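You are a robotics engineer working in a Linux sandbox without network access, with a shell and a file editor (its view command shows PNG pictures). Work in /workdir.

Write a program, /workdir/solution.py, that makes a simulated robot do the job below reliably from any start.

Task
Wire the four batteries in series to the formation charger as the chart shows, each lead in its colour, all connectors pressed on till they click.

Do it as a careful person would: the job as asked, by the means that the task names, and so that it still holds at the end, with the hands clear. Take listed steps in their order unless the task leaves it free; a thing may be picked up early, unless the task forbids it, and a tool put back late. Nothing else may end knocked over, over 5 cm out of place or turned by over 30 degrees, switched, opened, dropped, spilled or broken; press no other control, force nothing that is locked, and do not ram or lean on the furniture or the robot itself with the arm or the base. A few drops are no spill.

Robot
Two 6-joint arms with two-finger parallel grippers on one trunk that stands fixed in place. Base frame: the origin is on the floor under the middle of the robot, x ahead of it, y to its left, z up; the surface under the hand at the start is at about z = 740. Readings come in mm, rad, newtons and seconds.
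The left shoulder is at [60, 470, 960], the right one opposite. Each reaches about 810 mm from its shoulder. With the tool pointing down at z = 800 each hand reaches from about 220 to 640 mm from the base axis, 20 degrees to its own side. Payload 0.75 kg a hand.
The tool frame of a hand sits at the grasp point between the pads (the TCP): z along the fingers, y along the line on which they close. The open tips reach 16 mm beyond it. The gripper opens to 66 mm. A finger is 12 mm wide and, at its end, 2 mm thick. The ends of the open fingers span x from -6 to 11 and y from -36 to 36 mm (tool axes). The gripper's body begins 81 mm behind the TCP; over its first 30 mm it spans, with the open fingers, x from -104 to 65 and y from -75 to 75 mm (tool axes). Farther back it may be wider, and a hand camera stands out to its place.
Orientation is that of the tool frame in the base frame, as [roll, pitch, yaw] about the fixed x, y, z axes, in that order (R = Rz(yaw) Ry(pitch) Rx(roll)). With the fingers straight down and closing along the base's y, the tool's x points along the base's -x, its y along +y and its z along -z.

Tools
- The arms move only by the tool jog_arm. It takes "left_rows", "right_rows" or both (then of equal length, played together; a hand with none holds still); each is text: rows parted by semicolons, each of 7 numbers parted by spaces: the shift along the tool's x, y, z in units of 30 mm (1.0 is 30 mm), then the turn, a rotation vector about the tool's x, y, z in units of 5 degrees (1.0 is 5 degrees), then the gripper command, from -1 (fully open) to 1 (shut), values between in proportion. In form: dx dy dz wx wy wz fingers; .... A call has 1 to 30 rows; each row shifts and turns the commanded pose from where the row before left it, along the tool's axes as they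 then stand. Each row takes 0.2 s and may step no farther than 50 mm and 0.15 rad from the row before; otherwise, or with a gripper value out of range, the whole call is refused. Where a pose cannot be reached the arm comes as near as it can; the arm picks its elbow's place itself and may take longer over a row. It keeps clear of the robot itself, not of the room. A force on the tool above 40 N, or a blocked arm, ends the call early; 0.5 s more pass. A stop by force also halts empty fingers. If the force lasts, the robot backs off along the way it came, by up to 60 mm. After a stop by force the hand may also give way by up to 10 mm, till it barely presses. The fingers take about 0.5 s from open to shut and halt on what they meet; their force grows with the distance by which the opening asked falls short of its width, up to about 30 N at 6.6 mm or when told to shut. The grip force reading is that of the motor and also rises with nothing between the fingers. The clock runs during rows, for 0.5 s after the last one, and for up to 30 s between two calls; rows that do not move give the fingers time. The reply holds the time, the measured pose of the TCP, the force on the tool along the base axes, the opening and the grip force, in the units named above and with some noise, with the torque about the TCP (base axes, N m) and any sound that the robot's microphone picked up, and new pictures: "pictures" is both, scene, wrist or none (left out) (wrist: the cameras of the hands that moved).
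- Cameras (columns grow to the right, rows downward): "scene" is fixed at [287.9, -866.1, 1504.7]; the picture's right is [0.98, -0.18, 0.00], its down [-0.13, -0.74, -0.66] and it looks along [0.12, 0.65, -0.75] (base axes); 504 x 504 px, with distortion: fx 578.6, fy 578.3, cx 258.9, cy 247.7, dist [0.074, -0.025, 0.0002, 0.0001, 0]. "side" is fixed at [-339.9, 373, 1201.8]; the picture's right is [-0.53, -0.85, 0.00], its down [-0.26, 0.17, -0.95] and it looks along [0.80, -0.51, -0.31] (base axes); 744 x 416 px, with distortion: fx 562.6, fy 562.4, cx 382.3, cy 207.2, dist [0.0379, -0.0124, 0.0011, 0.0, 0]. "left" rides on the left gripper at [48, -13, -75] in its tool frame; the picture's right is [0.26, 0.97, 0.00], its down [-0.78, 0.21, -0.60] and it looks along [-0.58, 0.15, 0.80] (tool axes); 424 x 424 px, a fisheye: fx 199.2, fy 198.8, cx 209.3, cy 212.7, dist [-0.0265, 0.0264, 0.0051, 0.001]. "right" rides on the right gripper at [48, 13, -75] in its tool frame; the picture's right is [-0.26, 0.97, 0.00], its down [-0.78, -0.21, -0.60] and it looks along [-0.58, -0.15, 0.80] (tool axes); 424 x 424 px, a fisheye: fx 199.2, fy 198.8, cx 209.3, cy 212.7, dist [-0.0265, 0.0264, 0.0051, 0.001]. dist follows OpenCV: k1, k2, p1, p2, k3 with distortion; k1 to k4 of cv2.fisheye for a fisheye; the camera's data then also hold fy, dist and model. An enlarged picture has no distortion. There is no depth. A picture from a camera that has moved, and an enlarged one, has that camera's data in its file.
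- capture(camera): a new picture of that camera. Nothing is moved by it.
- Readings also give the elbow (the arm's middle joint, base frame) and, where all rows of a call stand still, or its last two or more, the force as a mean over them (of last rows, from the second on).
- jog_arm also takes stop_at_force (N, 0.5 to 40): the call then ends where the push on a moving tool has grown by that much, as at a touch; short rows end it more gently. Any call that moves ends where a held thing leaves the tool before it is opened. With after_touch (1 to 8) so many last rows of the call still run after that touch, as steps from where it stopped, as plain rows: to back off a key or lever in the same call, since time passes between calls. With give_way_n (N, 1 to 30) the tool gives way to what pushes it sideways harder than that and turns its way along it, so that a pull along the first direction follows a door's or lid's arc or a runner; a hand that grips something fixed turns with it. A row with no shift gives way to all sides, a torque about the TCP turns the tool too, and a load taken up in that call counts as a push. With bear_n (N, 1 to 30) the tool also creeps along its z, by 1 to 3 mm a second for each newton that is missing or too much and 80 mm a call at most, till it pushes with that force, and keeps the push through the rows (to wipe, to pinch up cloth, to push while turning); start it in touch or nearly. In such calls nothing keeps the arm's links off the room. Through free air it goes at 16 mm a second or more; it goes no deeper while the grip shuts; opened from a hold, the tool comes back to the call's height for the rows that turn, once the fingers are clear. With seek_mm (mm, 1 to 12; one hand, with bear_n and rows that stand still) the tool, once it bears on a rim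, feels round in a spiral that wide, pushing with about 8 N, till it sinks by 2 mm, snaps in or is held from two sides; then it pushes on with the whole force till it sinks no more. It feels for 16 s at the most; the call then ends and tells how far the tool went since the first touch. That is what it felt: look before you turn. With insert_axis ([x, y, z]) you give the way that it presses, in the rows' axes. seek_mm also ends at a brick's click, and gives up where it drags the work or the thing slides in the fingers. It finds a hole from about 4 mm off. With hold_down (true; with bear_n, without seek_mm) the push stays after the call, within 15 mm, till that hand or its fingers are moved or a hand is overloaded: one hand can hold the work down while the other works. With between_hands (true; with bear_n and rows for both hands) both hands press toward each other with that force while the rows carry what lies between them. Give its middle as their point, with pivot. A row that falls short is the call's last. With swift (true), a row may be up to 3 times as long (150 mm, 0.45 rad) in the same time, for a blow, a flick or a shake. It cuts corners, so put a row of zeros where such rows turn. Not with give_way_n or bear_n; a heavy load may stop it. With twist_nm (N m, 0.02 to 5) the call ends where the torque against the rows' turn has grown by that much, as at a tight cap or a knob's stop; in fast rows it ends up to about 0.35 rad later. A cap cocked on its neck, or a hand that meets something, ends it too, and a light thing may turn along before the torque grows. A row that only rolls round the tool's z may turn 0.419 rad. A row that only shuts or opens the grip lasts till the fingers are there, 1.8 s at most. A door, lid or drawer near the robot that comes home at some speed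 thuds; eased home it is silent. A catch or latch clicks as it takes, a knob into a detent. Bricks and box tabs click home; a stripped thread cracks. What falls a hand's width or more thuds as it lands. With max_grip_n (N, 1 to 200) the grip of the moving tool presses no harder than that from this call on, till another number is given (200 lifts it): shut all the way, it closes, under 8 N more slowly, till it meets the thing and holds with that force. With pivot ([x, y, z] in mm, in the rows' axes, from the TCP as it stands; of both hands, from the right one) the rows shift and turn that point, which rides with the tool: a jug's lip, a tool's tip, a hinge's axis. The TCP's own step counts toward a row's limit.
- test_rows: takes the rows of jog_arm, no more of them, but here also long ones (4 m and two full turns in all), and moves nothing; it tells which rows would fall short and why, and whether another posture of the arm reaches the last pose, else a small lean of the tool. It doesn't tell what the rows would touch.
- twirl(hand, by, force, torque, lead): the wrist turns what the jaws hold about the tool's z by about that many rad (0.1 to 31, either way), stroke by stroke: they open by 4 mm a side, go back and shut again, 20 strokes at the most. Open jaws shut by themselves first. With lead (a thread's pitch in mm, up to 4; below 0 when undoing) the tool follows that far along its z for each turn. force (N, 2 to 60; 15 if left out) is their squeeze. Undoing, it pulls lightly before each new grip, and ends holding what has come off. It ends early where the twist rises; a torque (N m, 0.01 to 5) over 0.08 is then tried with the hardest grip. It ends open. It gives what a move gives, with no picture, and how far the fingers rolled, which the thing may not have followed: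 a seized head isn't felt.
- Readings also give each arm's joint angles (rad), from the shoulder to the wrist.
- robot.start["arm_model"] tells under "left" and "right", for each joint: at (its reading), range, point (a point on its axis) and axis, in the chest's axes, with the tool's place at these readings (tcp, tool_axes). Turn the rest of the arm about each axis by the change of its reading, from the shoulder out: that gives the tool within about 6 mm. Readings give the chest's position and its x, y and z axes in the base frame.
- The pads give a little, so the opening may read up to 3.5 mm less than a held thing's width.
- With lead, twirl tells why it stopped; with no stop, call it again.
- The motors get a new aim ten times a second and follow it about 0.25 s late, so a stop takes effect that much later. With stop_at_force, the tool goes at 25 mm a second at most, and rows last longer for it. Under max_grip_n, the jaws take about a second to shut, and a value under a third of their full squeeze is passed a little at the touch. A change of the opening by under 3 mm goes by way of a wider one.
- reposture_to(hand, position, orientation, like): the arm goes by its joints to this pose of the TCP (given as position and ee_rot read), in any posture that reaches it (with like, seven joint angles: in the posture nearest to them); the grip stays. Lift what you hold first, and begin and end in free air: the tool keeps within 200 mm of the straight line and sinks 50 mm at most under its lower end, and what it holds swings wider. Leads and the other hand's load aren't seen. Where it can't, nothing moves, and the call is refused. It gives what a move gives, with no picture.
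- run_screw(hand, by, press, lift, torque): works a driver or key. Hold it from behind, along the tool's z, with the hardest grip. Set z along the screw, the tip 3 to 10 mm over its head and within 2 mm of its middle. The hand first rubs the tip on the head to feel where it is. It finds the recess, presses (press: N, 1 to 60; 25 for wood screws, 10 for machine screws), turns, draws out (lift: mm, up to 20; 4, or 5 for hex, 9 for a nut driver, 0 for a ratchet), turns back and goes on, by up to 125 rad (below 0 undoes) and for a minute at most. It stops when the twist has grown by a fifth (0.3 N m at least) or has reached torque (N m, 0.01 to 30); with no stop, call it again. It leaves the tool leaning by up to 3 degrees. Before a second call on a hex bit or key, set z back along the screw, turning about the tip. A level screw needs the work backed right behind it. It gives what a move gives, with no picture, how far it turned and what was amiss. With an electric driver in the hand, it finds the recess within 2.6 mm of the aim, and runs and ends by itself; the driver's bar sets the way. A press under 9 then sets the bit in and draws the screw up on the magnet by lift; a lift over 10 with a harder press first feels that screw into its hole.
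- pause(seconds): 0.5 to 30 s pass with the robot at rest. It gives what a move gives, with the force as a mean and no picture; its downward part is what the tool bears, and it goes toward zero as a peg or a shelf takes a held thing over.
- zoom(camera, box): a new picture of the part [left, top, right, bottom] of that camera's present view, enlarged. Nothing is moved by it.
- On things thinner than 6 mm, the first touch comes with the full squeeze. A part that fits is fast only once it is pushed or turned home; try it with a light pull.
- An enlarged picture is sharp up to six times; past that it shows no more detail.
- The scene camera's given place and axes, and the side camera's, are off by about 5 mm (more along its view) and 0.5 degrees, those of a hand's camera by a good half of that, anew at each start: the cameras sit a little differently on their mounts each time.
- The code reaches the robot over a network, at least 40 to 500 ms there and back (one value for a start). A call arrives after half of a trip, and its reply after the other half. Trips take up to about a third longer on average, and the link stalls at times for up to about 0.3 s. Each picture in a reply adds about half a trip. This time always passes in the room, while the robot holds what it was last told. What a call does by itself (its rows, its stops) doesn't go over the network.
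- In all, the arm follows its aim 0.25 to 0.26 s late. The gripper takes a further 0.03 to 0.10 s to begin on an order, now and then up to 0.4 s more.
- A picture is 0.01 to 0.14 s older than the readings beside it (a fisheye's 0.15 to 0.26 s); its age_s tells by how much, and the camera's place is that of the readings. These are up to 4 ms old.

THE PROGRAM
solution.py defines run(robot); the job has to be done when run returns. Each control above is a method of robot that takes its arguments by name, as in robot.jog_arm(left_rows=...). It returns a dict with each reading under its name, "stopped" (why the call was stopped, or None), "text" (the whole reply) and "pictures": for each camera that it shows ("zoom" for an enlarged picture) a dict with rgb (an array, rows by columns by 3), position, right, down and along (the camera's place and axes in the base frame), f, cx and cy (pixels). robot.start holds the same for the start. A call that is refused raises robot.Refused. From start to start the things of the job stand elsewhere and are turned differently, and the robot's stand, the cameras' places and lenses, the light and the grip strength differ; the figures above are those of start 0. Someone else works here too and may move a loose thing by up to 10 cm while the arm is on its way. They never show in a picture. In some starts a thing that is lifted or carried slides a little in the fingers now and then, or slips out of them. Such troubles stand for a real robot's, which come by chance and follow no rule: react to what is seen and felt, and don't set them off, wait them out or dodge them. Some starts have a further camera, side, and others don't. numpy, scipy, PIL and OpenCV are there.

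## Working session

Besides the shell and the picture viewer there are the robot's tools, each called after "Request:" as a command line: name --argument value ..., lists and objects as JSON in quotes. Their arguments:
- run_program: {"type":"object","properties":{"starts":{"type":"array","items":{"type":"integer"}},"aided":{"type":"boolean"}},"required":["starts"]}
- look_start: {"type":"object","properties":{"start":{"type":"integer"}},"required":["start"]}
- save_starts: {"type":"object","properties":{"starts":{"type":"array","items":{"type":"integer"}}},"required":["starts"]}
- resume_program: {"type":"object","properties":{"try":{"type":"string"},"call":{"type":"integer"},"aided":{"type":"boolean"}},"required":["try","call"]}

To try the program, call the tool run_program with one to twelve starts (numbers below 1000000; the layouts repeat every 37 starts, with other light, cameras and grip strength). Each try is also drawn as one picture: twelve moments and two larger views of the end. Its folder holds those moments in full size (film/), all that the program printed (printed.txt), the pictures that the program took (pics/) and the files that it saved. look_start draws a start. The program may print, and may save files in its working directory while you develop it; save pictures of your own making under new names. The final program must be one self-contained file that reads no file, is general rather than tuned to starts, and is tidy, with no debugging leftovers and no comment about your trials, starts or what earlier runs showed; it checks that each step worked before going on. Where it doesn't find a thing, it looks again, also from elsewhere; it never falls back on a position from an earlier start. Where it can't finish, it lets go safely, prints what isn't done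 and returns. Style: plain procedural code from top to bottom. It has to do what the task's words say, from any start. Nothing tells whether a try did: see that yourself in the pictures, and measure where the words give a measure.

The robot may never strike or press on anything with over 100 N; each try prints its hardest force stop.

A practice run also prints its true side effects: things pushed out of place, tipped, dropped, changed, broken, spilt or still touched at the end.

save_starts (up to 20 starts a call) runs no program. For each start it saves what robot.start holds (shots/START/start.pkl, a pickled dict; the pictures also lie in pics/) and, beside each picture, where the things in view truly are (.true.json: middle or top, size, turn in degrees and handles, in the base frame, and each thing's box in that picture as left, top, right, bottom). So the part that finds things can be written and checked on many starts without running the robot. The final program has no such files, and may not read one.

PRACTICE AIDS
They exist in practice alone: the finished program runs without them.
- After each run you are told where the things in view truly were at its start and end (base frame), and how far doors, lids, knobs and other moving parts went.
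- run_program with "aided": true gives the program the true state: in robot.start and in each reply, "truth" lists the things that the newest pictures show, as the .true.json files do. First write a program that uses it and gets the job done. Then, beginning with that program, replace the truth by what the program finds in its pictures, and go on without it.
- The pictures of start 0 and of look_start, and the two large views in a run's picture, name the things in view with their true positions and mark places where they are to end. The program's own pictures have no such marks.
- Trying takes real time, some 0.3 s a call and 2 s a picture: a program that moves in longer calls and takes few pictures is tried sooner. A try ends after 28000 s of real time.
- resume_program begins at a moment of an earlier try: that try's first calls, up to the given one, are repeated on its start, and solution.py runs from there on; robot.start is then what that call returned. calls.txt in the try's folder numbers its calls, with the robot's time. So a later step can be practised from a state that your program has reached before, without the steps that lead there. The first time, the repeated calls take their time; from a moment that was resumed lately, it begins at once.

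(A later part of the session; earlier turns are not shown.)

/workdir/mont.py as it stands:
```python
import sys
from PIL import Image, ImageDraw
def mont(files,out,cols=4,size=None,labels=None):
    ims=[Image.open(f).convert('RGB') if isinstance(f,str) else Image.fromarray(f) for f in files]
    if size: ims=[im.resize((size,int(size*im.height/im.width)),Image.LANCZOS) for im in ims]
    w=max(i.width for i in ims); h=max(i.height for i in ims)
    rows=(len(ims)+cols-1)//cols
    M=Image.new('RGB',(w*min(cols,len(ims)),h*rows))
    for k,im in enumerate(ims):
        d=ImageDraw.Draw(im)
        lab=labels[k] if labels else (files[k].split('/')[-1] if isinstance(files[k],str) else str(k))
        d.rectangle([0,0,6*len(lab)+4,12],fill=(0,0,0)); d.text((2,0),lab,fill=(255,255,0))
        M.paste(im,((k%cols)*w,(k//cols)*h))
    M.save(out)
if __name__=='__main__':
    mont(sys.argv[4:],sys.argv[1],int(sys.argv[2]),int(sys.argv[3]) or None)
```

View /workdir/view/a.png

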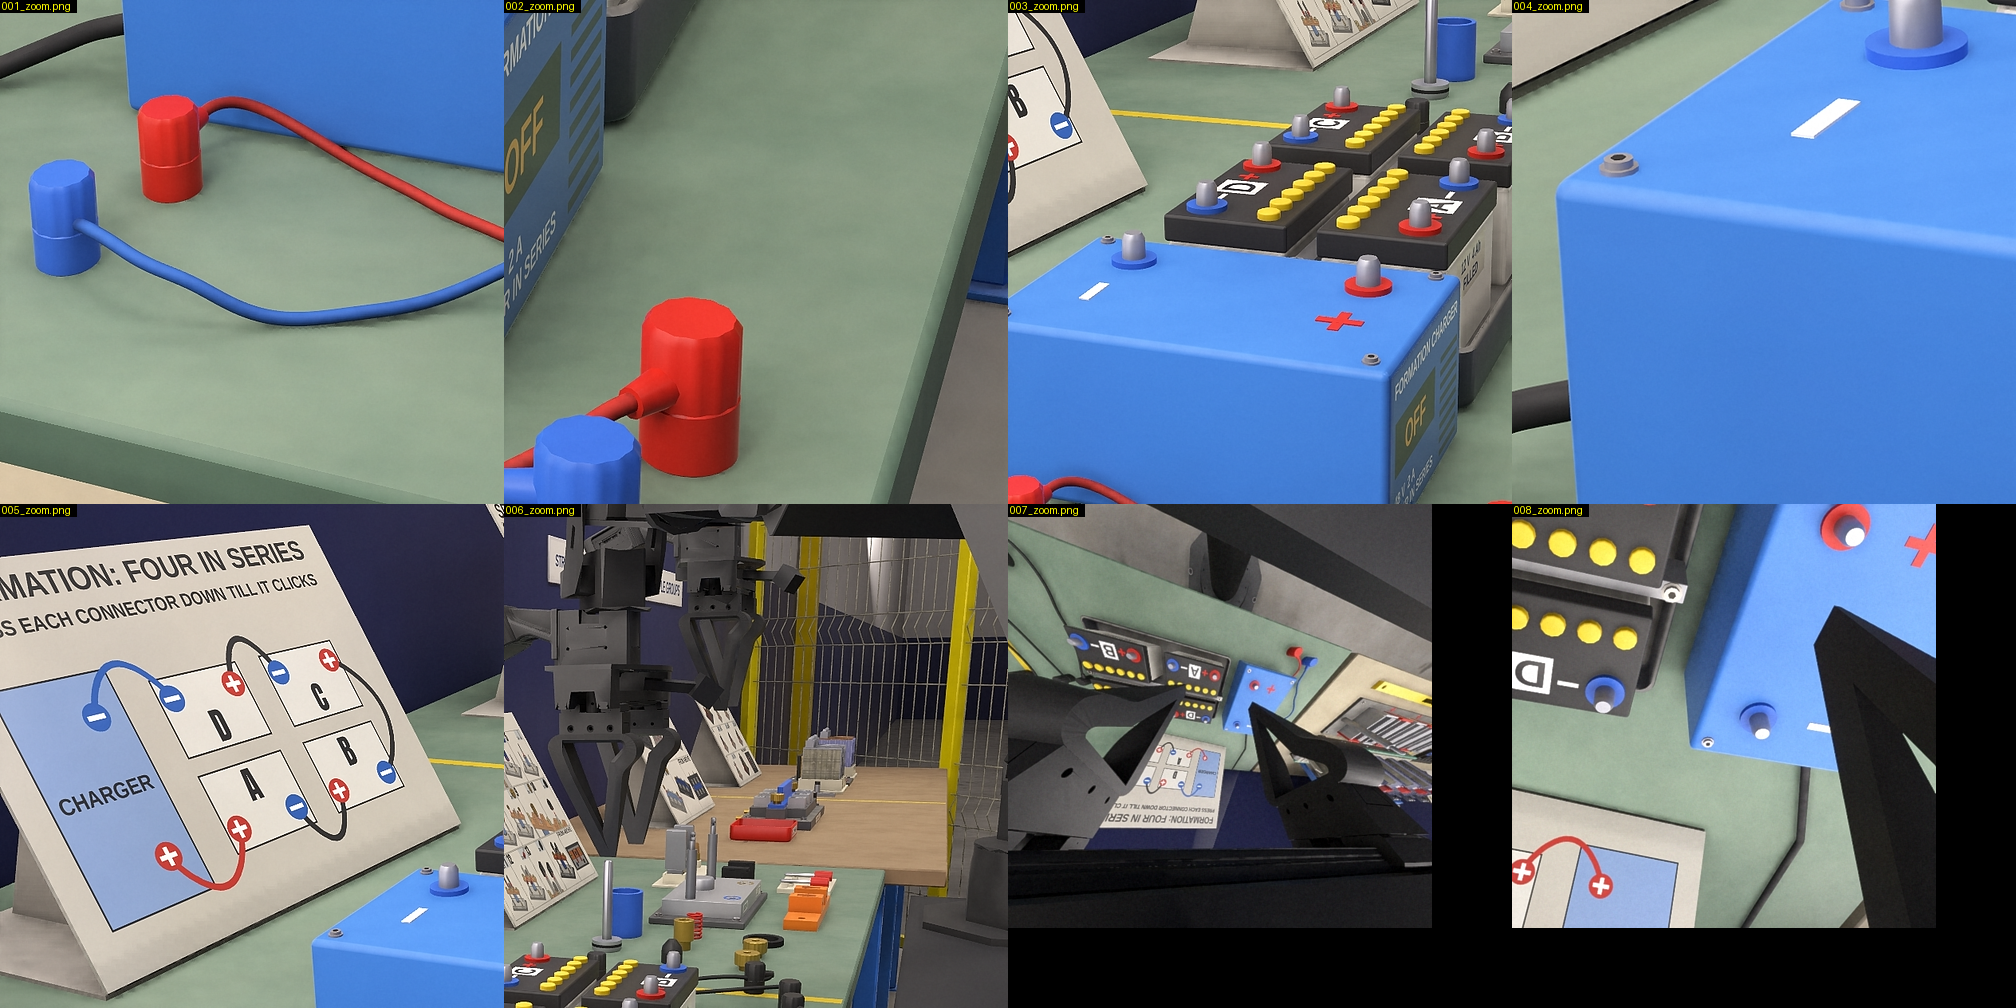

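```bash
cd /workdir; cat > solution.py <<'E'
import numpy as np, pickle
from scipy.spatial.transform import Rotation as Rot
np.set_printoptions(precision=2,suppress=True,linewidth=200)
def pose(r,h): return np.array(r[h+'_position']), Rot.from_euler('xyz',r[h+'_ee_rot']).as_matrix()
def rows(p0,R0,p1,R1,g,step=40,astep=0.12,hold=0):
    rv=Rot.from_matrix(R0.T@R1).as_rotvec()
    n=int(max(1,np.ceil(np.linalg.norm(p1-p0)/step),np.ceil(np.linalg.norm(rv)/astep)))
    out=[];R=R0
    for k in range(n):
        d=R.T@(p1-p0)/n/30; w=rv/n/np.radians(5)
        out.append(' '.join(f'{v:.4f}' for v in [*d,*w,g])); R=R@Rot.from_rotvec(rv/n).as_matrix()
    out+= [f'0 0 0 0 0 0 {g}']*hold
    return ';'.join(out)
def show(r,h):
    print(r['time'],r[h+'_position'],r[h+'_ee_rot'],r[h+'_ft_force'],r[h+'_joint angles'],r['stopped'])
def run(robot):
    r=robot.start
    DOWN=np.diag([-1.,1,-1])
    for k in range(3):
        r=robot.jog_arm(left_rows='0 0 0 0 0 0 -1',right_rows='0 0 0 0 0 0 -1'); show(r,'left'); show(r,'right')
    print(r['text'])
    p,R=pose(r,'left'); q,Q=pose(r,'right')
    r=robot.jog_arm(left_rows=rows(p,R,np.array([330,400,1000.]),DOWN,-1,hold=2)); show(r,'left')
    for k in range(3):
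        r=robot.jog_arm(left_rows='0 0 0 0 0 0 -1'); show(r,'left')
    r=robot.jog_arm(right_rows=rows(q,Q,np.array([380,-450,950.]),DOWN,-1,hold=2),pictures='both'); show(r,'right')
    for k in range(3):
        r=robot.jog_arm(right_rows='0 0 0 0 0 0 -1'); show(r,'right')
    for cam,box in [('scene',[120,180,370,430]),('scene',[130,190,250,310]),('scene',[190,250,310,370]),('scene',[220,305,350,435]),('side',[200,200,520,400])]:
        r=robot.zoom(camera=cam,box=box)
    for d in [1,1,1,-1,-1,-1,0.1,0.1,0.1,0.1,0.1,-0.1,-0.1,-0.1,-0.1]:
        r=robot.jog_arm(right_rows=f'0 0 {d} 0 0 0 -1'); show(r,'right')
    for d in [1,1,-1,-1,0.1,0.1,0.1,0.1,0.1,-0.1,-0.1,-0.1,-0.1]:
        r=robot.jog_arm(right_rows=f'0 {d} 0 0 0 0 -1'); show(r,'right')
    for d in [1,1,-1,-1,0.1,0.1,0.1,0.1,0.1,-0.1,-0.1,-0.1,-0.1]:
        r=robot.jog_arm(right_rows=f'{d} 0 0 0 0 0 -1'); show(r,'right')
    r=robot.test_rows(right_rows='0 20 0 0 0 0 -1'); print(r['text'])
    r=robot.test_rows(right_rows='0 5 0 0 0 0 -1'); print(r['text'])
E
```

```text
(no output)
```

Request:
run_program --starts '[33]'

```text
start 33: the program ran to its end; ended at 45 s after 59 calls; force stops 0; side effects: none; picture: runs/004_start33/film.png
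truly, at the start (base frame, mm): red lead middle [454.0, 194.0, 751.0]; red connector middle [376.0, 165.0, 756.0], turned -122.0 degrees; red connector middle [578.0, 212.0, 756.0], turned -154.0 degrees; black lead middle [517.0, -443.0, 758.0]; black connector middle [514.0, -349.0, 756.0], turned 8.0 degrees; black connector middle [441.0, -518.0, 756.0], turned -31.0 degrees; black lead middle [475.0, -456.0, 753.0]; black connector middle [384.0, -480.0, 756.0], turned 147.0 degrees; black connector middle [589.0, -433.0, 756.0], turned -93.0 degrees; black lead middle [471.0, -463.0, 749.0]; black connector middle [374.0, -533.0, 756.0], turned 40.0 degrees; black connector middle [579.0, -489.0, 756.0], turned 151.0 degrees; blue lead middle [481.0, 242.0, 757.0]; blue connector middle [383.0, 221.0, 756.0], turned -109.0 degrees; blue connector middle [589.0, 265.0, 756.0], turned 102.0 degrees; knurled thumb nut middle [450.0, -640.0, 750.0], turned -90.0 degrees
truly, at the end (base frame, mm): red lead middle [454.0, 194.0, 751.0]; red connector middle [376.0, 165.0, 756.0], turned -122.0 degrees; red connector middle [578.0, 212.0, 756.0], turned -154.0 degrees; black lead middle [517.0, -443.0, 758.0]; black connector middle [514.0, -349.0, 756.0], turned 8.0 degrees; black connector middle [441.0, -518.0, 756.0], turned -31.0 degrees; black lead middle [475.0, -456.0, 753.0]; black connector middle [384.0, -480.0, 756.0], turned 147.0 degrees; black connector middle [589.0, -433.0, 756.0], turned -93.0 degrees; black lead middle [471.0, -463.0, 749.0]; black connector middle [374.0, -533.0, 756.0], turned 40.0 degrees; black connector middle [579.0, -489.0, 756.0], turned 151.0 degrees; blue lead middle [481.0, 242.0, 757.0]; blue connector middle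 [383.0, 221.0, 756.0], turned -109.0 degrees; blue connector middle [589.0, 265.0, 756.0], turned 102.0 degrees; knurled thumb nut middle [450.0, -640.0, 750.0], turned -90.0 degrees
089, -0.038, 0.0, 2.009, 0.0, 1.182, 0.087] None
30.3 [380.6, -438.3, 945.9] [-3.142, -0.008, 3.142] [3.5, 0.8, 0.9] [0.099, -0.038, 0.0, 2.009, 0.0, 1.182, 0.098] None
31.1 [380.6, -435.6, 946.1] [-3.14, -0.008, 3.142] [2.7, -0.9, -0.8] [0.108, -0.038, 0.0, 2.009, 0.0, 1.182, 0.106] None
31.9 [380.5, -436.4, 945.9] [-3.142, -0.008, 3.142] [1.8, 0.4, -1.1] [0.105, -0.04, 0.0, 2.009, 0.0, 1.182, 0.103] None
32.7 [380.8, -439.6, 945.8] [-3.142, -0.008, 3.142] [4.1, 0.2, -1.0] [0.094, -0.04, 0.0, 2.009, 0.0, 1.182, 0.094] None
33.6 [380.6, -442.7, 945.6] [-3.141, -0.011, -3.14] [3.6, 0.5, -0.4] [0.086, -0.04, 0.0, 2.011, 0.0, 1.182, 0.084] None
34.4 [380.6, -445.9, 945.3] [-3.141, -0.011, -3.141] [5.2, 0.8, -0.3] [0.075, -0.04, 0.0, 2.012, 0.0, 1.182, 0.073] None
35.1 [352.0, -447.9, 945.0] [-3.141, -0.009, -3.141] [3.8, -0.2, -0.1] [0.075, -0.131, 0.0, 2.114, 0.0, 1.168, 0.075] None
35.9 [323.2, -446.8, 946.0] [3.141, -0.005, 3.141] [4.5, 0.1, 0.8] [0.087, -0.227, 0.0, 2.21, 0.0, 1.166, 0.087] None
36.7 [347.8, -446.1, 946.7] [3.141, 0.0, 3.141] [-3.2, 0.0, -0.4] [0.082, -0.152, 0.0, 2.131, 0.0, 1.164, 0.08] None
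37.5 [380.3, -446.5, 947.2] [3.141, 0.0, 3.141] [-4.3, -0.5, -1.9] [0.073, -0.051, 0.0, 2.018, 0.0, 1.175, 0.072] None
38.3 [380.8, -446.6, 947.3] [3.141, 0.0, 3.141] [1.2, 0.4, 0.6] [0.073, -0.049, 0.0, 2.014, 0.0, 1.176, 0.072] None
39.1 [377.3, -446.9, 944.9] [3.141, -0.009, -3.142] [5.0, 0.2, -0.3] [0.073, -0.051, 0.0, 2.026, 0.0, 1.176, 0.072] None
39.9 [374.0, -446.9, 945.8] [3.141, -0.009, -3.142] [5.2, 1.4, -1.4] [0.073, -0.063, 0.0, 2.037, 0.0, 1.176, 0.072] None
40.7 [370.0, -447.2, 944.7] [-3.141, -0.012, -3.142] [5.1, 0.2, 0.0] [0.073, -0.072, 0.0, 2.049, 0.0, 1.176, 0.072] None
41.5 [367.1, -447.4, 946.1] [-3.141, -0.009, 3.141] [6.2, 1.0, -0.5] [0.073, -0.084, 0.0, 2.059, 0.0, 1.176, 0.072] None
42.2 [366.9, -447.4, 946.0] [-3.141, -0.011, 3.141] [1.4, 0.5, -0.2] [0.073, -0.084, 0.0, 2.059, 0.0, 1.176, 0.072] None
43.0 [368.6, -447.3, 947.3] [-3.141, -0.005, 3.142] [-3.5, -0.2, -0.7] [0.073, -0.084, 0.0, 2.054, 0.0, 1.176, 0.072] None
43.8 [371.4, -447.2, 947.6] [3.141, -0.002, -3.142] [-4.3, 0.1, -0.6] [0.073, -0.077, 0.0, 2.046, 0.0, 1.176, 0.072] None
44.6 [374.7, -447.0, 948.3] [3.141, 0.0, -3.142] [-3.7, 1.0, -1.0] [0.073, -0.07, 0.0, 2.035, 0.0, 1.176, 0.072] None
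right hand would fall short: row 1 (row 1: the arm is stretched; short by 142.0 mm and 0.0 rad; no clear posture reaches the last pose from here)
every row is in reach
```

```bash
cd /workdir; cat runs/004_start33/printed.txt | cut -c1-200 | head -75; ls runs/004_start33/pics/*.png; python3 mont.py view/a.png 4 0 runs/004_start33/pics/00[1-9]*.png runs/004_start33/pics/01*.png
```

```text
0.8 [344.8, 71.9, 1032.9] [3.124, -0.012, 3.136] [-2.7, 3.2, -1.9] [0.949, 0.499, 0.0, 0.946, 0.0, 1.717, 0.944] None
0.8 [422.6, -388.6, 1011.8] [-3.14, -0.012, -3.138] [0.9, 0.2, 0.7] [0.222, 0.059, 0.0, 1.66, 0.0, 1.436, 0.218] None
1.6 [344.8, 71.9, 1032.9] [3.124, -0.012, 3.136] [-2.6, 3.3, -1.8] [0.949, 0.499, 0.0, 0.946, 0.0, 1.717, 0.944] None
1.6 [422.6, -388.6, 1011.8] [-3.14, -0.012, -3.138] [0.2, -1.0, -0.1] [0.22, 0.059, 0.0, 1.66, 0.0, 1.436, 0.216] None
2.4 [344.8, 71.9, 1033.0] [3.126, -0.012, 3.136] [-2.5, 3.4, -2.3] [0.949, 0.499, 0.0, 0.946, 0.0, 1.717, 0.944] None
2.4 [422.6, -388.6, 1011.7] [-3.14, -0.012, -3.14] [-0.1, 0.3, 0.6] [0.22, 0.059, 0.0, 1.66, 0.0, 1.436, 0.216] None
time: 2.4
left_position: [344.8, 71.9, 1033.0]
left_ee_rot: [3.126, -0.012, 3.136]
left_ft_force: [-2.5, 3.4, -2.3]
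left_mean force: [-2.19, 3.13, -1.87]
left_wrist_torque: [-0.09, -0.11, 0.03]
left_width: 66.0
left_finger_force: 0.0
left_joint angles: [0.949, 0.499, 0.0, 0.946, 0.0, 1.717, 0.944]
left_elbow: [173.9, 310.9, 1195.1]
right_position: [422.6, -388.6, 1011.7]
right_ee_rot: [-3.14, -0.012, -3.14]
right_ft_force: [-0.1, 0.3, 0.6]
right_mean force: [0.76, 0.29, 0.46]
right_wrist_torque: [-0.05, 0.0, 0.01]
right_width: 66.0
right_finger_force: 0.1
right_joint angles: [0.22, 0.059, 0.0, 1.66, 0.0, 1.436, 0.216]
right_elbow: [134.9, -452.9, 1256.0]
left joints allow a turn about the tool's z of: [4.014, -2.094]
right joints allow a turn about the tool's z of: [2.793, -3.142]
chest position: [-0.2, -0.0, 959.9]
chest axes: [[1.0, 0.0, 0.0], [0.0, 1.0, 0.0], [0.0, 0.0, 1.0]]
5.2 [329.1, 398.0, 997.6] [-3.131, -0.007, -3.141] [4.8, -2.2, 1.9] [0.253, -0.237, 0.0, 2.037, 0.012, 1.346, 0.251] None
6.0 [329.1, 398.3, 997.6] [-3.131, -0.003, -3.141] [5.0, -2.6, 0.4] [0.253, -0.239, 0.0, 2.039, 0.012, 1.342, 0.25] None
6.8 [329.0, 398.3, 997.5] [-3.131, -0.003, -3.14] [4.1, -1.2, 1.5] [0.253, -0.239, 0.0, 2.04, 0.012, 1.342, 0.25] None
7.6 [328.9, 398.4, 997.5] [-3.131, -0.003, -3.14] [2.8, -1.7, 0.8] [0.253, -0.239, 0.0, 2.04, 0.012, 1.342, 0.25] None
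9.2 [378.9, -450.8, 946.6] [-3.141, -0.012, 3.139] [4.7, 0.5, 0.4] [0.059, -0.047, 0.0, 2.014, 0.002, 1.187, 0.059] None
10.1 [378.8, -450.8, 946.6] [-3.141, -0.012, 3.139] [5.0, 1.1, 0.8] [0.059, -0.047, 0.0, 2.016, 0.002, 1.187, 0.059] None
10.8 [378.7, -450.9, 946.6] [-3.141, -0.012, 3.139] [4.5, 0.5, -0.7] [0.059, -0.047, 0.0, 2.016, 0.002, 1.187, 0.059] None
11.6 [378.6, -450.9, 946.6] [-3.141, -0.012, 3.141] [3.7, 0.7, 0.1] [0.059, -0.047, 0.0, 2.016, 0.002, 1.187, 0.058] None
13.0 [380.0, -450.9, 923.9] [3.14, 0.007, -3.141] [0.9, -0.6, 1.9] [0.059, -0.023, 0.0, 2.07, 0.002, 1.087, 0.058] None
13.8 [379.8, -450.5, 895.1] [3.14, 0.007, -3.141] [1.0, 0.0, 2.4] [0.059, 0.028, 0.0, 2.119, 0.002, 0.988, 0.059] None
14.6 [381.6, -450.4, 864.1] [3.14, 0.007, -3.141] [0.5, -0.3, 2.3] [0.059, 0.096, 0.0, 2.157, 0.002, 0.883, 0.059] None
15.4 [376.8, -450.7, 884.4] [-3.141, -0.016, 3.142] [0.3, 0.3, -3.3] [0.061, 0.052, 0.0, 2.131, 0.002, 0.976, 0.059] None
16.2 [375.4, -450.9, 914.7] [-3.141, -0.018, 3.142] [0.6, 0.2, -3.2] [0.061, -0.007, 0.0, 2.087, 0.002, 1.08, 0.059] None
16.9 [376.9, -450.6, 944.4] [-3.141, -0.018, 3.142] [0.0, 0.1, -3.7] [0.061, -0.047, 0.0, 2.023, 0.002, 1.183, 0.059] None
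17.7 [377.4, -450.5, 944.8] [-3.141, -0.016, 3.142] [1.3, -1.2, -0.6] [0.061, -0.047, 0.0, 2.021, 0.002, 1.183, 0.059] None
18.5 [379.3, -450.3, 944.7] [-3.141, -0.007, 3.142] [2.0, 1.3, 0.7] [0.061, -0.047, 0.0, 2.021, 0.002, 1.173, 0.059] None
19.3 [380.9, -450.3, 944.2] [3.14, 0.002, -3.142] [1.8, 0.0, 1.6] [0.061, -0.047, 0.0, 2.023, 0.002, 1.162, 0.059] None
20.1 [381.1, -450.3, 942.9] [3.14, 0.007, 3.141] [0.4, 1.4, 1.1] [0.061, -0.047, 0.0, 2.028, 0.002, 1.154, 0.059] None
20.9 [382.1, -450.3, 940.0] [3.14, 0.007, 3.141] [1.3, -0.1, 2.2] [0.061, -0.04, 0.0, 2.032, 0.002, 1.143, 0.059] None
21.7 [381.4, -450.2, 939.6] [3.14, 0.004, -3.142] [0.0, -0.3, -0.1] [0.061, -0.04, 0.0, 2.033, 0.002, 1.145, 0.059] None
22.4 [379.3, -450.4, 939.6] [3.142, -0.005, -3.141] [-1.9, 0.5, -2.3] [0.061, -0.04, 0.0, 2.033, 0.002, 1.155, 0.059] None
23.2 [378.1, -450.4, 940.2] [-3.141, -0.014, -3.141] [-1.0, -0.6, -3.6] [0.061, -0.04, 0.0, 2.03, 0.002, 1.166, 0.059] None
24.0 [379.2, -450.4, 943.0] [-3.141, -0.014, -3.141] [-0.3, -0.3, -2.3] [0.061, -0.04, 0.0, 2.021, 0.002, 1.176, 0.059] None
24.8 [379.1, -419.2, 945.7] [-3.141, -0.003, -3.14] [-3.2, -0.1, -1.9] [0.157, -0.04, 0.0, 2.011, 0.0, 1.176, 0.154] None
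25.6 [378.5, -388.7, 948.0] [3.141, 0.0, -3.14] [-4.2, -0.8, -0.8] [0.25, -0.028, 0.0, 1.988, 0.0, 1.182, 0.248] None
26.4 [383.7, -417.5, 947.5] [-3.142, -0.002, 3.138] [3.7, 0.7, 0.1] [0.161, -0.03, 0.0, 1.991, 0.0, 1.182, 0.162] None
27.1 [382.0, -448.0, 946.0] [-3.142, -0.008, 3.14] [5.1, 0.4, -0.1] [0.068, -0.038, 0.0, 2.007, 0.0, 1.182, 0.07] None
27.9 [381.8, -446.9, 945.8] [-3.142, -0.008, 3.142] [3.0, 0.0, -0.3] [0.072, -0.038, 0.0, 2.009, 0.0, 1.182, 0.072] None
28.7 [381.3, -443.9, 945.9] [-3.142, -0.008, 3.142] [3.9, 0.9, -0.3] [0.08, -0.038, 0.0, 2.009, 0.0, 1.182, 0.08] None
29.5 [381.1, -441.4, 945.7] [-3.142, -0.008, 3.142] [3.8, 0.7, 0.4] [0.089, -0.038, 0.0, 2.009, 0.0, 1.182, 0.087] None
30.3 [380.6, -438.3, 945.9] [-3.142, -0.008, 3.142] [3.5, 0.8, 0.9] [0.099, -0.038, 0.0, 2.009, 0.0, 1.182, 0.098] None
31.1 [380.6, -435.6, 946.1] [-3.14, -0.008, 3.142] [2.7, -0.9, -0.8] [0.108, -0.038, 0.0, 2.009, 0.0, 1.182, 0.106] None
31.9 [380.5, -436.4, 945.9] [-3.142, -0.008, 3.142] [1.8, 0.4, -1.1] [0.105, -0.04, 0.0, 2.009, 0.0, 1.182, 0.103] None
32.7 [380.8, -439.6, 945.8] [-3.142, -0.008, 3.142] [4.1, 0.2, -1.0] [0.094, -0.04, 0.0, 2.009, 0.0, 1.182, 0.094] None
33.6 [380.6, -442.7, 945.6] [-3.141, -0.011, -3.14] [3.6, 0.5, -0.4] [0.086, -0.04, 0.0, 2.011, 0.0, 1.182, 0.084] None
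34.4 [380.6, -445.9, 945.3] [-3.141, -0.011, -3.141] [5.2, 0.8, -0.3] [0.075, -0.04, 0.0, 2.012, 0.0, 1.182, 0.073] None
35.1 [352.0, -447.9, 945.0] [-3.141, -0.009, -3.141] [3.8, -0.2, -0.1] [0.075, -0.131, 0.0, 2.114, 0.0, 1.168, 0.075] None
35.9 [323.2, -446.8, 946.0] [3.141, -0.005, 3.141] [4.5, 0.1, 0.8] [0.087, -0.227, 0.0, 2.21, 0.0, 1.166, 0.087] None
36.7 [347.8, -446.1, 946.7] [3.141, 0.0, 3.141] [-3.2, 0.0, -0.4] [0.082, -0.152, 0.0, 2.131, 0.0, 1.164, 0.08] None
37.5 [380.3, -446.5, 947.2] [3.141, 0.0, 3.141] [-4.3, -0.5, -1.9] [0.073, -0.051, 0.0, 2.018, 0.0, 1.175, 0.072] None
38.3 [380.8, -446.6, 947.3] [3.141, 0.0, 3.141] [1.2, 0.4, 0.6] [0.073, -0.049, 0.0, 2.014, 0.0, 1.176, 0.072] None
39.1 [377.3, -446.9, 944.9] [3.141, -0.009, -3.142] [5.0, 0.2, -0.3] [0.073, -0.051, 0.0, 2.026, 0.0, 1.176, 0.072] None
39.9 [374.0, -446.9, 945.8] [3.141, -0.009, -3.142] [5.2, 1.4, -1.4] [0.073, -0.063, 0.0, 2.037, 0.0, 1.176, 0.072] None
40.7 [370.0, -447.2, 944.7] [-3.141, -0.012, -3.142] [5.1, 0.2, 0.0] [0.073, -0.072, 0.0, 2.049, 0.0, 1.176, 0.072] None
41.5 [367.1, -447.4, 946.1] [-3.141, -0.009, 3.141] [6.2, 1.0, -0.5] [0.073, -0.084, 0.0, 2.059, 0.0, 1.176, 0.072] None
42.2 [366.9, -447.4, 946.0] [-3.141, -0.011, 3.141] [1.4, 0.5, -0.2] [0.073, -0.084, 0.0, 2.059, 0.0, 1.176, 0.072] None
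runs/004_start33/pics/000_left.png
runs/004_start33/pics/000_right.png
runs/004_start33/pics/000_scene.png
runs/004_start33/pics/000_side.png
runs/004_start33/pics/009_right.png
runs/004_start33/pics/009_scene.png
runs/004_start33/pics/013_zoom.png
runs/004_start33/pics/014_zoom.png
runs/004_start33/pics/015_zoom.png
runs/004_start33/pics/016_zoom.png
runs/004_start33/pics/017_zoom.png
```

View /workdir/view/a.png

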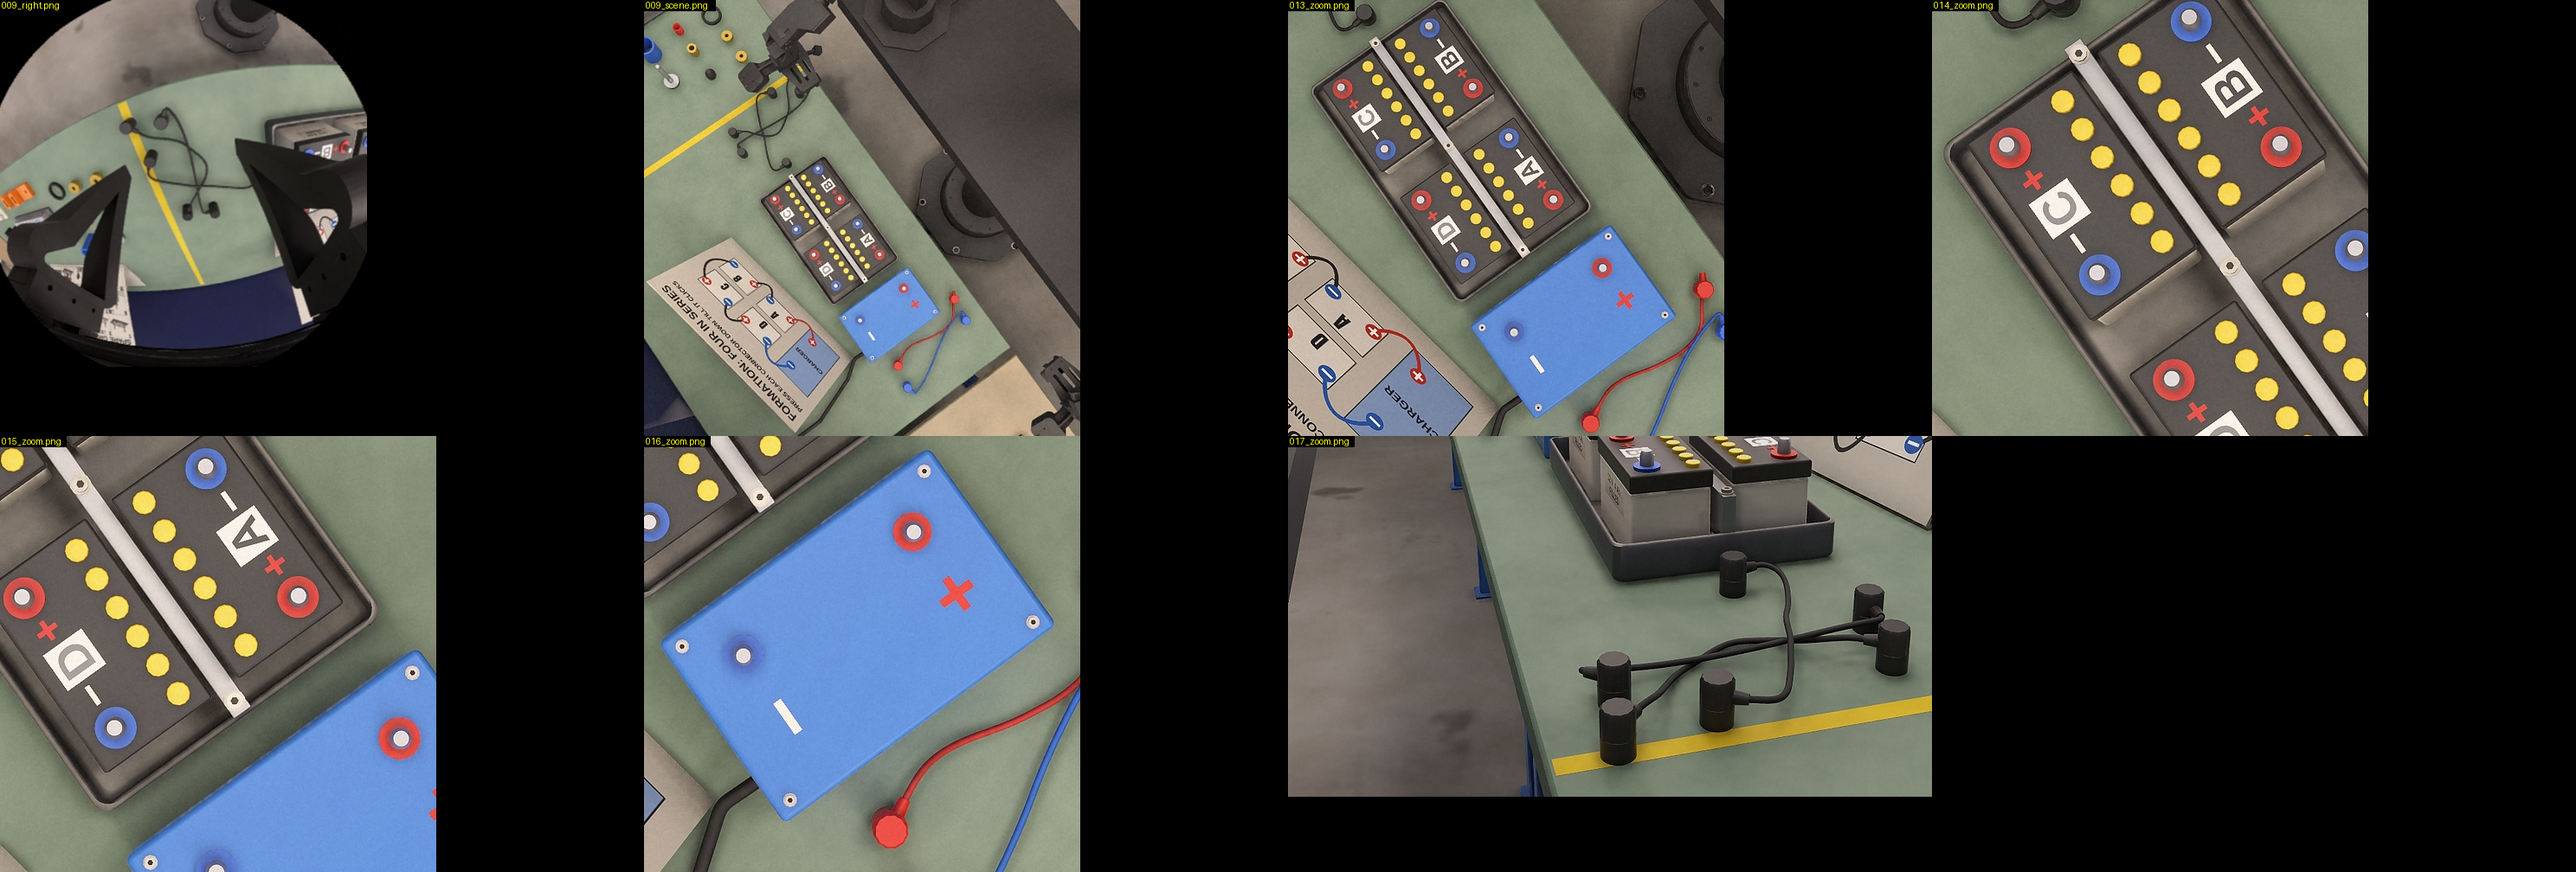

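```bash
cd /workdir; cat > cam.py <<'E'
import numpy as np, cv2, json, pickle
from PIL import Image
from scipy.spatial.transform import Rotation as Rot
np.set_printoptions(precision=2,suppress=True,linewidth=200)
def loadpic(f):
    p=json.load(open(f.replace('.png','.json'))); p={k:(np.array(v,float) if isinstance(v,list) else v) for k,v in p.items()}
    p['rgb']=np.array(Image.open(f).convert('RGB')); return p
def load(i): return pickle.load(open(f'/workdir/shots/{i}/start.pkl','rb'))
def axes(p): return np.array([p['right'],p['down'],p['along']])
def project(p,X):
    c=(np.asarray(X,float)-p['position'])@axes(p).T
    m=p.get('model'); fy=p.get('fy',p['f'])
    if m=='fisheye':
        r=np.hypot(c[...,0],c[...,1])+1e-9; t=np.arctan2(r,c[...,2]); k=p['dist']
        s=t*(1+k[0]*t**2+k[1]*t**4+k[2]*t**6+k[3]*t**8)/r; x=c[...,0]*s;y=c[...,1]*s
    else:
        x=c[...,0]/c[...,2];y=c[...,1]/c[...,2]
        if m=='radial':
            k=p['dist'];r2=x*x+y*y;s=1+k[0]*r2+k[1]*r2*r2
            x,y=x*s+2*k[2]*x*y+k[3]*(r2+2*x*x),y*s+k[2]*(r2+2*y*y)+2*k[3]*x*y
    return np.stack([p['f']*x+p['cx'],fy*y+p['cy']],-1)
def rays(p,uv):
    uv=np.asarray(uv,float); x=(uv[...,0]-p['cx'])/p['f']; y=(uv[...,1]-p['cy'])/p.get('fy',p['f']); m=p.get('model')
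    if m=='fisheye':
        k=p['dist']; d=np.hypot(x,y)+1e-9; t=d.copy()
        for _ in range(8): t=t-(t*(1+k[0]*t**2+k[1]*t**4+k[2]*t**6+k[3]*t**8)-d)/(1+3*k[0]*t**2+5*k[1]*t**4+7*k[2]*t**6+9*k[3]*t**8)
        c=np.stack([x/d*np.sin(t),y/d*np.sin(t),np.cos(t)],-1)
    else:
        if m=='radial':
            k=p['dist'];x0,y0=x,y
            for _ in range(8):
                r2=x*x+y*y;s=1+k[0]*r2+k[1]*r2*r2
                x,y=(x0-2*k[2]*x*y-k[3]*(r2+2*x*x))/s,(y0-k[2]*(r2+2*y*y)-2*k[3]*x*y)/s
        c=np.stack([x,y,np.ones_like(x)],-1); c/=np.linalg.norm(c,axis=-1,keepdims=True)
    return c@axes(p)
def onplane(p,uv,z):
    d=rays(p,uv); return p['position']+d*((z-p['position'][2])/d[...,2])[...,None]
E
cat > m1.py <<'E'
from cam import *
from scipy.optimize import least_squares
def blobs(mask,lo):
    n,l,st,c=cv2.connectedComponentsWithStats(mask.astype(np.uint8)); return [(c[i],st[i,4]) for i in range(1,n) if st[i,4]>lo]
p=loadpic('runs/004_start33/pics/013_zoom.png')
h=cv2.cvtColor(p['rgb'],cv2.COLOR_RGB2HSV)
Y=(h[...,0]>18)&(h[...,0]<35)&(h[...,1]>110)&(h[...,2]>140)
b=blobs(Y,30); print(len(b))
for z in [830]:
    P=onplane(p,np.array([c for c,a in b]),z); P=P[np.lexsort((P[:,1],(P[:,0]/25).round()))]; print(P)
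    print('cap dia',np.sqrt(np.mean([a for c,a in b])*4/np.pi)*(p['position'][2]-z)/p['f'])
s=np.array([[1341,88],[1385,149],[1420,200],[1465,263],[1429,26],[1473,87],[1509,137],[1553,200],[1603,268],[1514,332]])*2976/2576-[1488,0]
print(onplane(p,s,845))
s=np.array([[1610,228],[1675,317],[1537,418],[1472,328]])*2976/2576-[1488,0]
print(onplane(p,s,825))
E
python3 m1.py
```

```text
24
[[ 514.29 -260.96  830.  ]
 [ 514.36 -241.68  830.  ]
 [ 514.39 -222.25  830.  ]
 [ 514.54 -203.02  830.  ]
 [ 514.5  -183.58  830.  ]
 [ 514.53 -164.04  830.  ]
 [ 514.63 -101.99  830.  ]
 [ 514.72  -82.48  830.  ]
 [ 514.62  -63.18  830.  ]
 [ 514.77  -43.82  830.  ]
 [ 514.81  -24.52  830.  ]
 [ 514.87   -4.81  830.  ]
 [ 560.07 -261.16  830.  ]
 [ 560.08 -241.92  830.  ]
 [ 560.17 -222.41  830.  ]
 [ 560.25 -203.25  830.  ]
 [ 560.2  -183.68  830.  ]
 [ 560.33 -164.32  830.  ]
 [ 560.4  -102.06  830.  ]
 [ 560.53  -82.7   830.  ]
 [ 560.63  -63.39  830.  ]
 [ 560.56  -43.97  830.  ]
 [ 560.66  -24.53  830.  ]
 [ 560.7    -5.05  830.  ]]
cap dia 12.869421312244784
[[ 599.   -255.12  845.  ]
 [ 598.32 -168.02  845.  ]
 [ 599.4   -97.1   845.  ]
 [ 599.11   -9.19  845.  ]
 [ 475.26 -255.01  845.  ]
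 [ 475.24 -167.44  845.  ]
 [ 475.28  -96.39  845.  ]
 [ 476.59   -8.67  845.  ]
 [ 475.69   86.6   845.  ]
 [ 599.05   85.81  845.  ]]
[[441.45  55.43 825.  ]
 [440.93 180.64 825.  ]
 [635.08 180.21 825.  ]
 [636.43  55.17 825.  ]]
```

```bash
cd /workdir; cat > m2.py <<'E'
from cam import *
from scipy.optimize import least_squares
from scipy.spatial import cKDTree
CY=np.array([31+19.45*k for k in range(6)]); CAPS=np.array([[sx*22.9,sy*y] for sx in(-1,1) for sy in(-1,1) for y in CY])
def yb(p):
    h=cv2.cvtColor(p['rgb'],cv2.COLOR_RGB2HSV)
    Y=(h[...,0]>18)&(h[...,0]<36)&(h[...,1]>100)&(h[...,2]>100)
    n,l,st,c=cv2.connectedComponentsWithStats(Y.astype(np.uint8),connectivity=4)
    return np.array([c[i] for i in range(1,n) if 6<st[i,4]<120])
for i in range(37):
    s=load(i); out=f'{i} '
    for cam in ['scene','side']:
        p=s['pictures'][cam]; b=yb(p)
        if len(b)<5: continue
        W=onplane(p,b,832)[:,:2]; T=cKDTree(W); best=(0,)
        for yaw in np.radians(np.arange(-12,13,3)):
            C=CAPS@np.array([[np.cos(yaw),np.sin(yaw)],[-np.sin(yaw),np.cos(yaw)]])
            O=(W[:,None]-C[None]).reshape(-1,2); d=T.query(O[:,None]+C[None])[0]; sc=np.clip(1-(d/6)**2,0,1).sum(1); k=sc.argmax()
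            if sc[k]>best[0]: best=(sc[k],O[k],yaw)
        out+=f'{cam} n={best[0]:.0f} {best[1].round()} {np.degrees(best[2]):.0f} | '
    print(out, s['pictures']['side']['position'].round())
E
python3 m2.py
```

```text
0 scene n=11 [ 435. -152.] 0 | side n=18 [ 407. -145.] 0 |  [-340.  373. 1202.]
1 scene n=21 [463.  -3.] 0 | side n=1 [  856. -3500.] -12 |  [ 173.  885. 1255.]
2 scene n=2 [ 473. -497.] -3 | side n=10 [430.   9.] 0 |  [-262.  394. 1314.]
3 scene n=20 [467.  -6.] 0 |  [  66.  783. 1264.]
4 side n=2 [ 406. -219.] 0 |  [ 128.  777. 1113.]
5 side n=2 [312. 380.] -9 |  [  201. -1316.  1244.]
6 scene n=16 [411.  -8.] 0 | side n=4 [420.  -2.] 0 |  [ 423.  934. 1180.]
7 scene n=23 [ 461. -110.] 0 |  [ 198.  752. 1208.]
8 scene n=17 [424.  -9.] 0 | side n=2 [282. -17.] -3 |  [ 252.  871. 1152.]
9 scene n=22 [ 423. -207.] 0 | side n=3 [ 227. -685.] -12 |  [-261.  399. 1266.]
10 scene n=13 [475. -97.] 0 | side n=14 [ 479. -100.] 0 |  [  46. -867. 1158.]
11 scene n=13 [ 527. -104.] 0 | side n=20 [ 513. -113.] 0 |  [   1. -797. 1239.]
12 side n=1 [ 1127. -7174.] -12 |  [  53.  691. 1242.]
13 scene n=23 [528. -91.] 0 | side n=10 [ 522. -109.] 0 |  [ 127. -843. 1241.]
14 scene n=8 [ 482. -107.] 0 | side n=2 [ 358. -347.] 12 |  [ 346.  795. 1235.]
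15 scene n=21 [ 429. -199.] 0 | side n=21 [ 424. -202.] 0 |  [  29. -983. 1111.]
16 scene n=12 [422. -14.] 0 | side n=2 [277. -54.] 3 |  [ 219.  883. 1127.]
17 scene n=23 [ 464. -210.] 0 | side n=1 [  235. -1837.] -3 |  [  67.  622. 1200.]
18 scene n=2 [ 248. -224.] 3 | side n=21 [ 423. -106.] 0 |  [  54. -840. 1310.]
19 scene n=13 [ 409. -192.] 0 | side n=2 [ 413. -504.] -9 |  [ 339.  673. 1269.]
20 scene n=12 [ 413. -102.] 0 | side n=2 [ 339. -334.] 12 |  [  72.  731. 1144.]
21 scene n=1 [  282. -1979.] -12 | side n=15 [ 460. -110.] 0 |  [  68. -868. 1127.]
22 scene n=9 [ 474. -148.] 0 | side n=2 [ 332. -171.] -3 |  [ 328.  796. 1130.]
23 scene n=23 [ 467. -115.] 0 | side n=5 [ 472. -167.] 0 |  [ 311. -950. 1143.]
24 side n=12 [ 464. -159.] 0 |  [  20. -909. 1179.]
25 scene n=23 [ 414. -110.] 0 | side n=2 [ 391. -434.] -12 |  [ 148.  719. 1308.]
26 scene n=3 [476.  80.] 0 | side n=2 [ 427. -293.] -12 |  [  32.  765. 1266.]
27 scene n=2 [ 356. -325.] 0 | side n=16 [517. -14.] 0 |  [ 121. -763. 1213.]
28 scene n=6 [479. -91.] 0 | side n=13 [ 471. -105.] 0 |  [  39. -879. 1086.]
29 scene n=4 [481.  59.] 0 | side n=19 [ 471. -111.] 0 |  [ 216. -858. 1247.]
30 scene n=17 [477.   8.] 0 | side n=20 [473.  -3.] 0 |  [ 250. -826. 1323.]
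31 scene n=22 [422. -99.] 0 |  [ 158.  792. 1186.]
32 side n=2 [ 417. -155.] 0 |  [ 197.  739. 1112.]
33 scene n=24 [ 538. -133.] 0 | side n=9 [ 523. -150.] 0 |  [  260. -1006.  1087.]
34 scene n=20 [478. -48.] 0 | side n=13 [475. -49.] 0 |  [ 287. -919. 1139.]
35 side n=2 [ 359. -257.] 12 |  [ 348.  849. 1167.]
36 side n=13 [523. -93.] 0 |  [ 127.  708. 1308.]
```

```bash
cd /workdir; cat > lib0.py <<'E'
import numpy as np, pickle, cv2
from scipy.spatial.transform import Rotation as Rot
np.set_printoptions(precision=2,suppress=True,linewidth=200)
S={}
DOWN=np.diag([-1.,1,-1])
def Rz(a): return Rot.from_euler('z',a,degrees=True).as_matrix()
def Ry(a): return Rot.from_euler('y',a,degrees=True).as_matrix()
def Rx(a): return Rot.from_euler('x',a,degrees=True).as_matrix()
def ori(yaw,tilt): return Rz(yaw)@Ry(-tilt)@DOWN
def pose(h): r=S['r']; return np.array(r[h+'_position']), Rot.from_euler('xyz',r[h+'_ee_rot']).as_matrix()
def init(robot):
    S['robot']=robot; S['r']=robot.start
    for h in('left','right'): S[h]=pose(h); S['g'+h]=-1 if robot.start[h+'_width']>60 else 1
def move(h,p1=None,R1=None,g=None,step=30,astep=0.1,hold=1,**kw):
    p0,R0=S[h]
    p1=p0 if p1 is None else np.array(p1,float); R1=R0 if R1 is None else R1
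    if g is None: g=S['g'+h]
    S['g'+h]=g
    rv=Rot.from_matrix(R0.T@R1).as_rotvec()
    n=int(max(1,np.ceil(np.linalg.norm(p1-p0)/step),np.ceil(np.linalg.norm(rv)/astep)))
    out=[];R=R0
    for k in range(n):
        d=R.T@(p1-p0)/n/30; w=rv/n/np.radians(5)
        out.append(' '.join(f'{v:.4f}' for v in [*d,*w,g])); R=R@Rot.from_rotvec(rv/n).as_matrix()
    out+= [f'0 0 0 0 0 0 {g}']*hold
    for k in range(0,len(out),30):
        r=S['robot'].jog_arm(**{h+'_rows':';'.join(out[k:k+30])},**kw); S['r']=r
        if r['stopped']: break
    S[h]=(p1,R1)
    if r['stopped']: print('STOPPED',r['stopped']); S[h]=pose(h)
    return r
def show(h,tag=''):
    r=S['r']; print(tag,r['time'],'cmd',S[h][0],r[h+'_position'],r[h+'_ee_rot'],'F',r[h+'_ft_force'],'w',r[h+'_width'],r[h+'_finger_force'],r['stopped'],[k for k in r if 'sound' in k or 'click' in k])
def cons(r,col): return [t for t in r['truth'] if t['name']==col+' connector']
def tshow(r,col):
    for t in r['truth']:
        if t['name']==col+' connector': print('    ',{k:v for k,v in t.items() if k not in('name','box')})
E
cat > exp.py <<'E'
def run(robot):
    init(robot); r=robot.start; h='left'
    c=np.array([489,315,756.])
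    move('right',[300,-400,1050],DOWN)
    move(h,[400,330,950],DOWN)
    R=ori(-34+10,0)
    r=move(h,c+[0,0,80],R,pictures='wrist'); show(h)
    r=move(h,c+[0,0,10],R,step=15,pictures='wrist'); show(h)
    robot.zoom(camera='scene',box=[80,320,240,480])
    r=move(h,g=1,pictures='wrist'); show(h); tshow(r,'blue')
    robot.zoom(camera='scene',box=[80,320,240,480])
    robot.zoom(camera='left',box=[150,120,290,260])
    for d in [[-30,0,40],[-80,0,80],[-120,0,120],[-150,0,160],[-170,0,200],[-190,0,240],[-200,0,280],[-200,0,320]]:
        r=move(h,c+d,R,step=10,pictures='scene'); show(h); tshow(r,'blue')
    for k in range(3):
        robot.pause(seconds=0.5); r=robot.capture(camera='scene'); tshow(r,'blue')
    robot.zoom(camera='scene',box=[230,200,450,420])
E
cat lib0.py exp.py > solution.py
```

```text
(no output)
```

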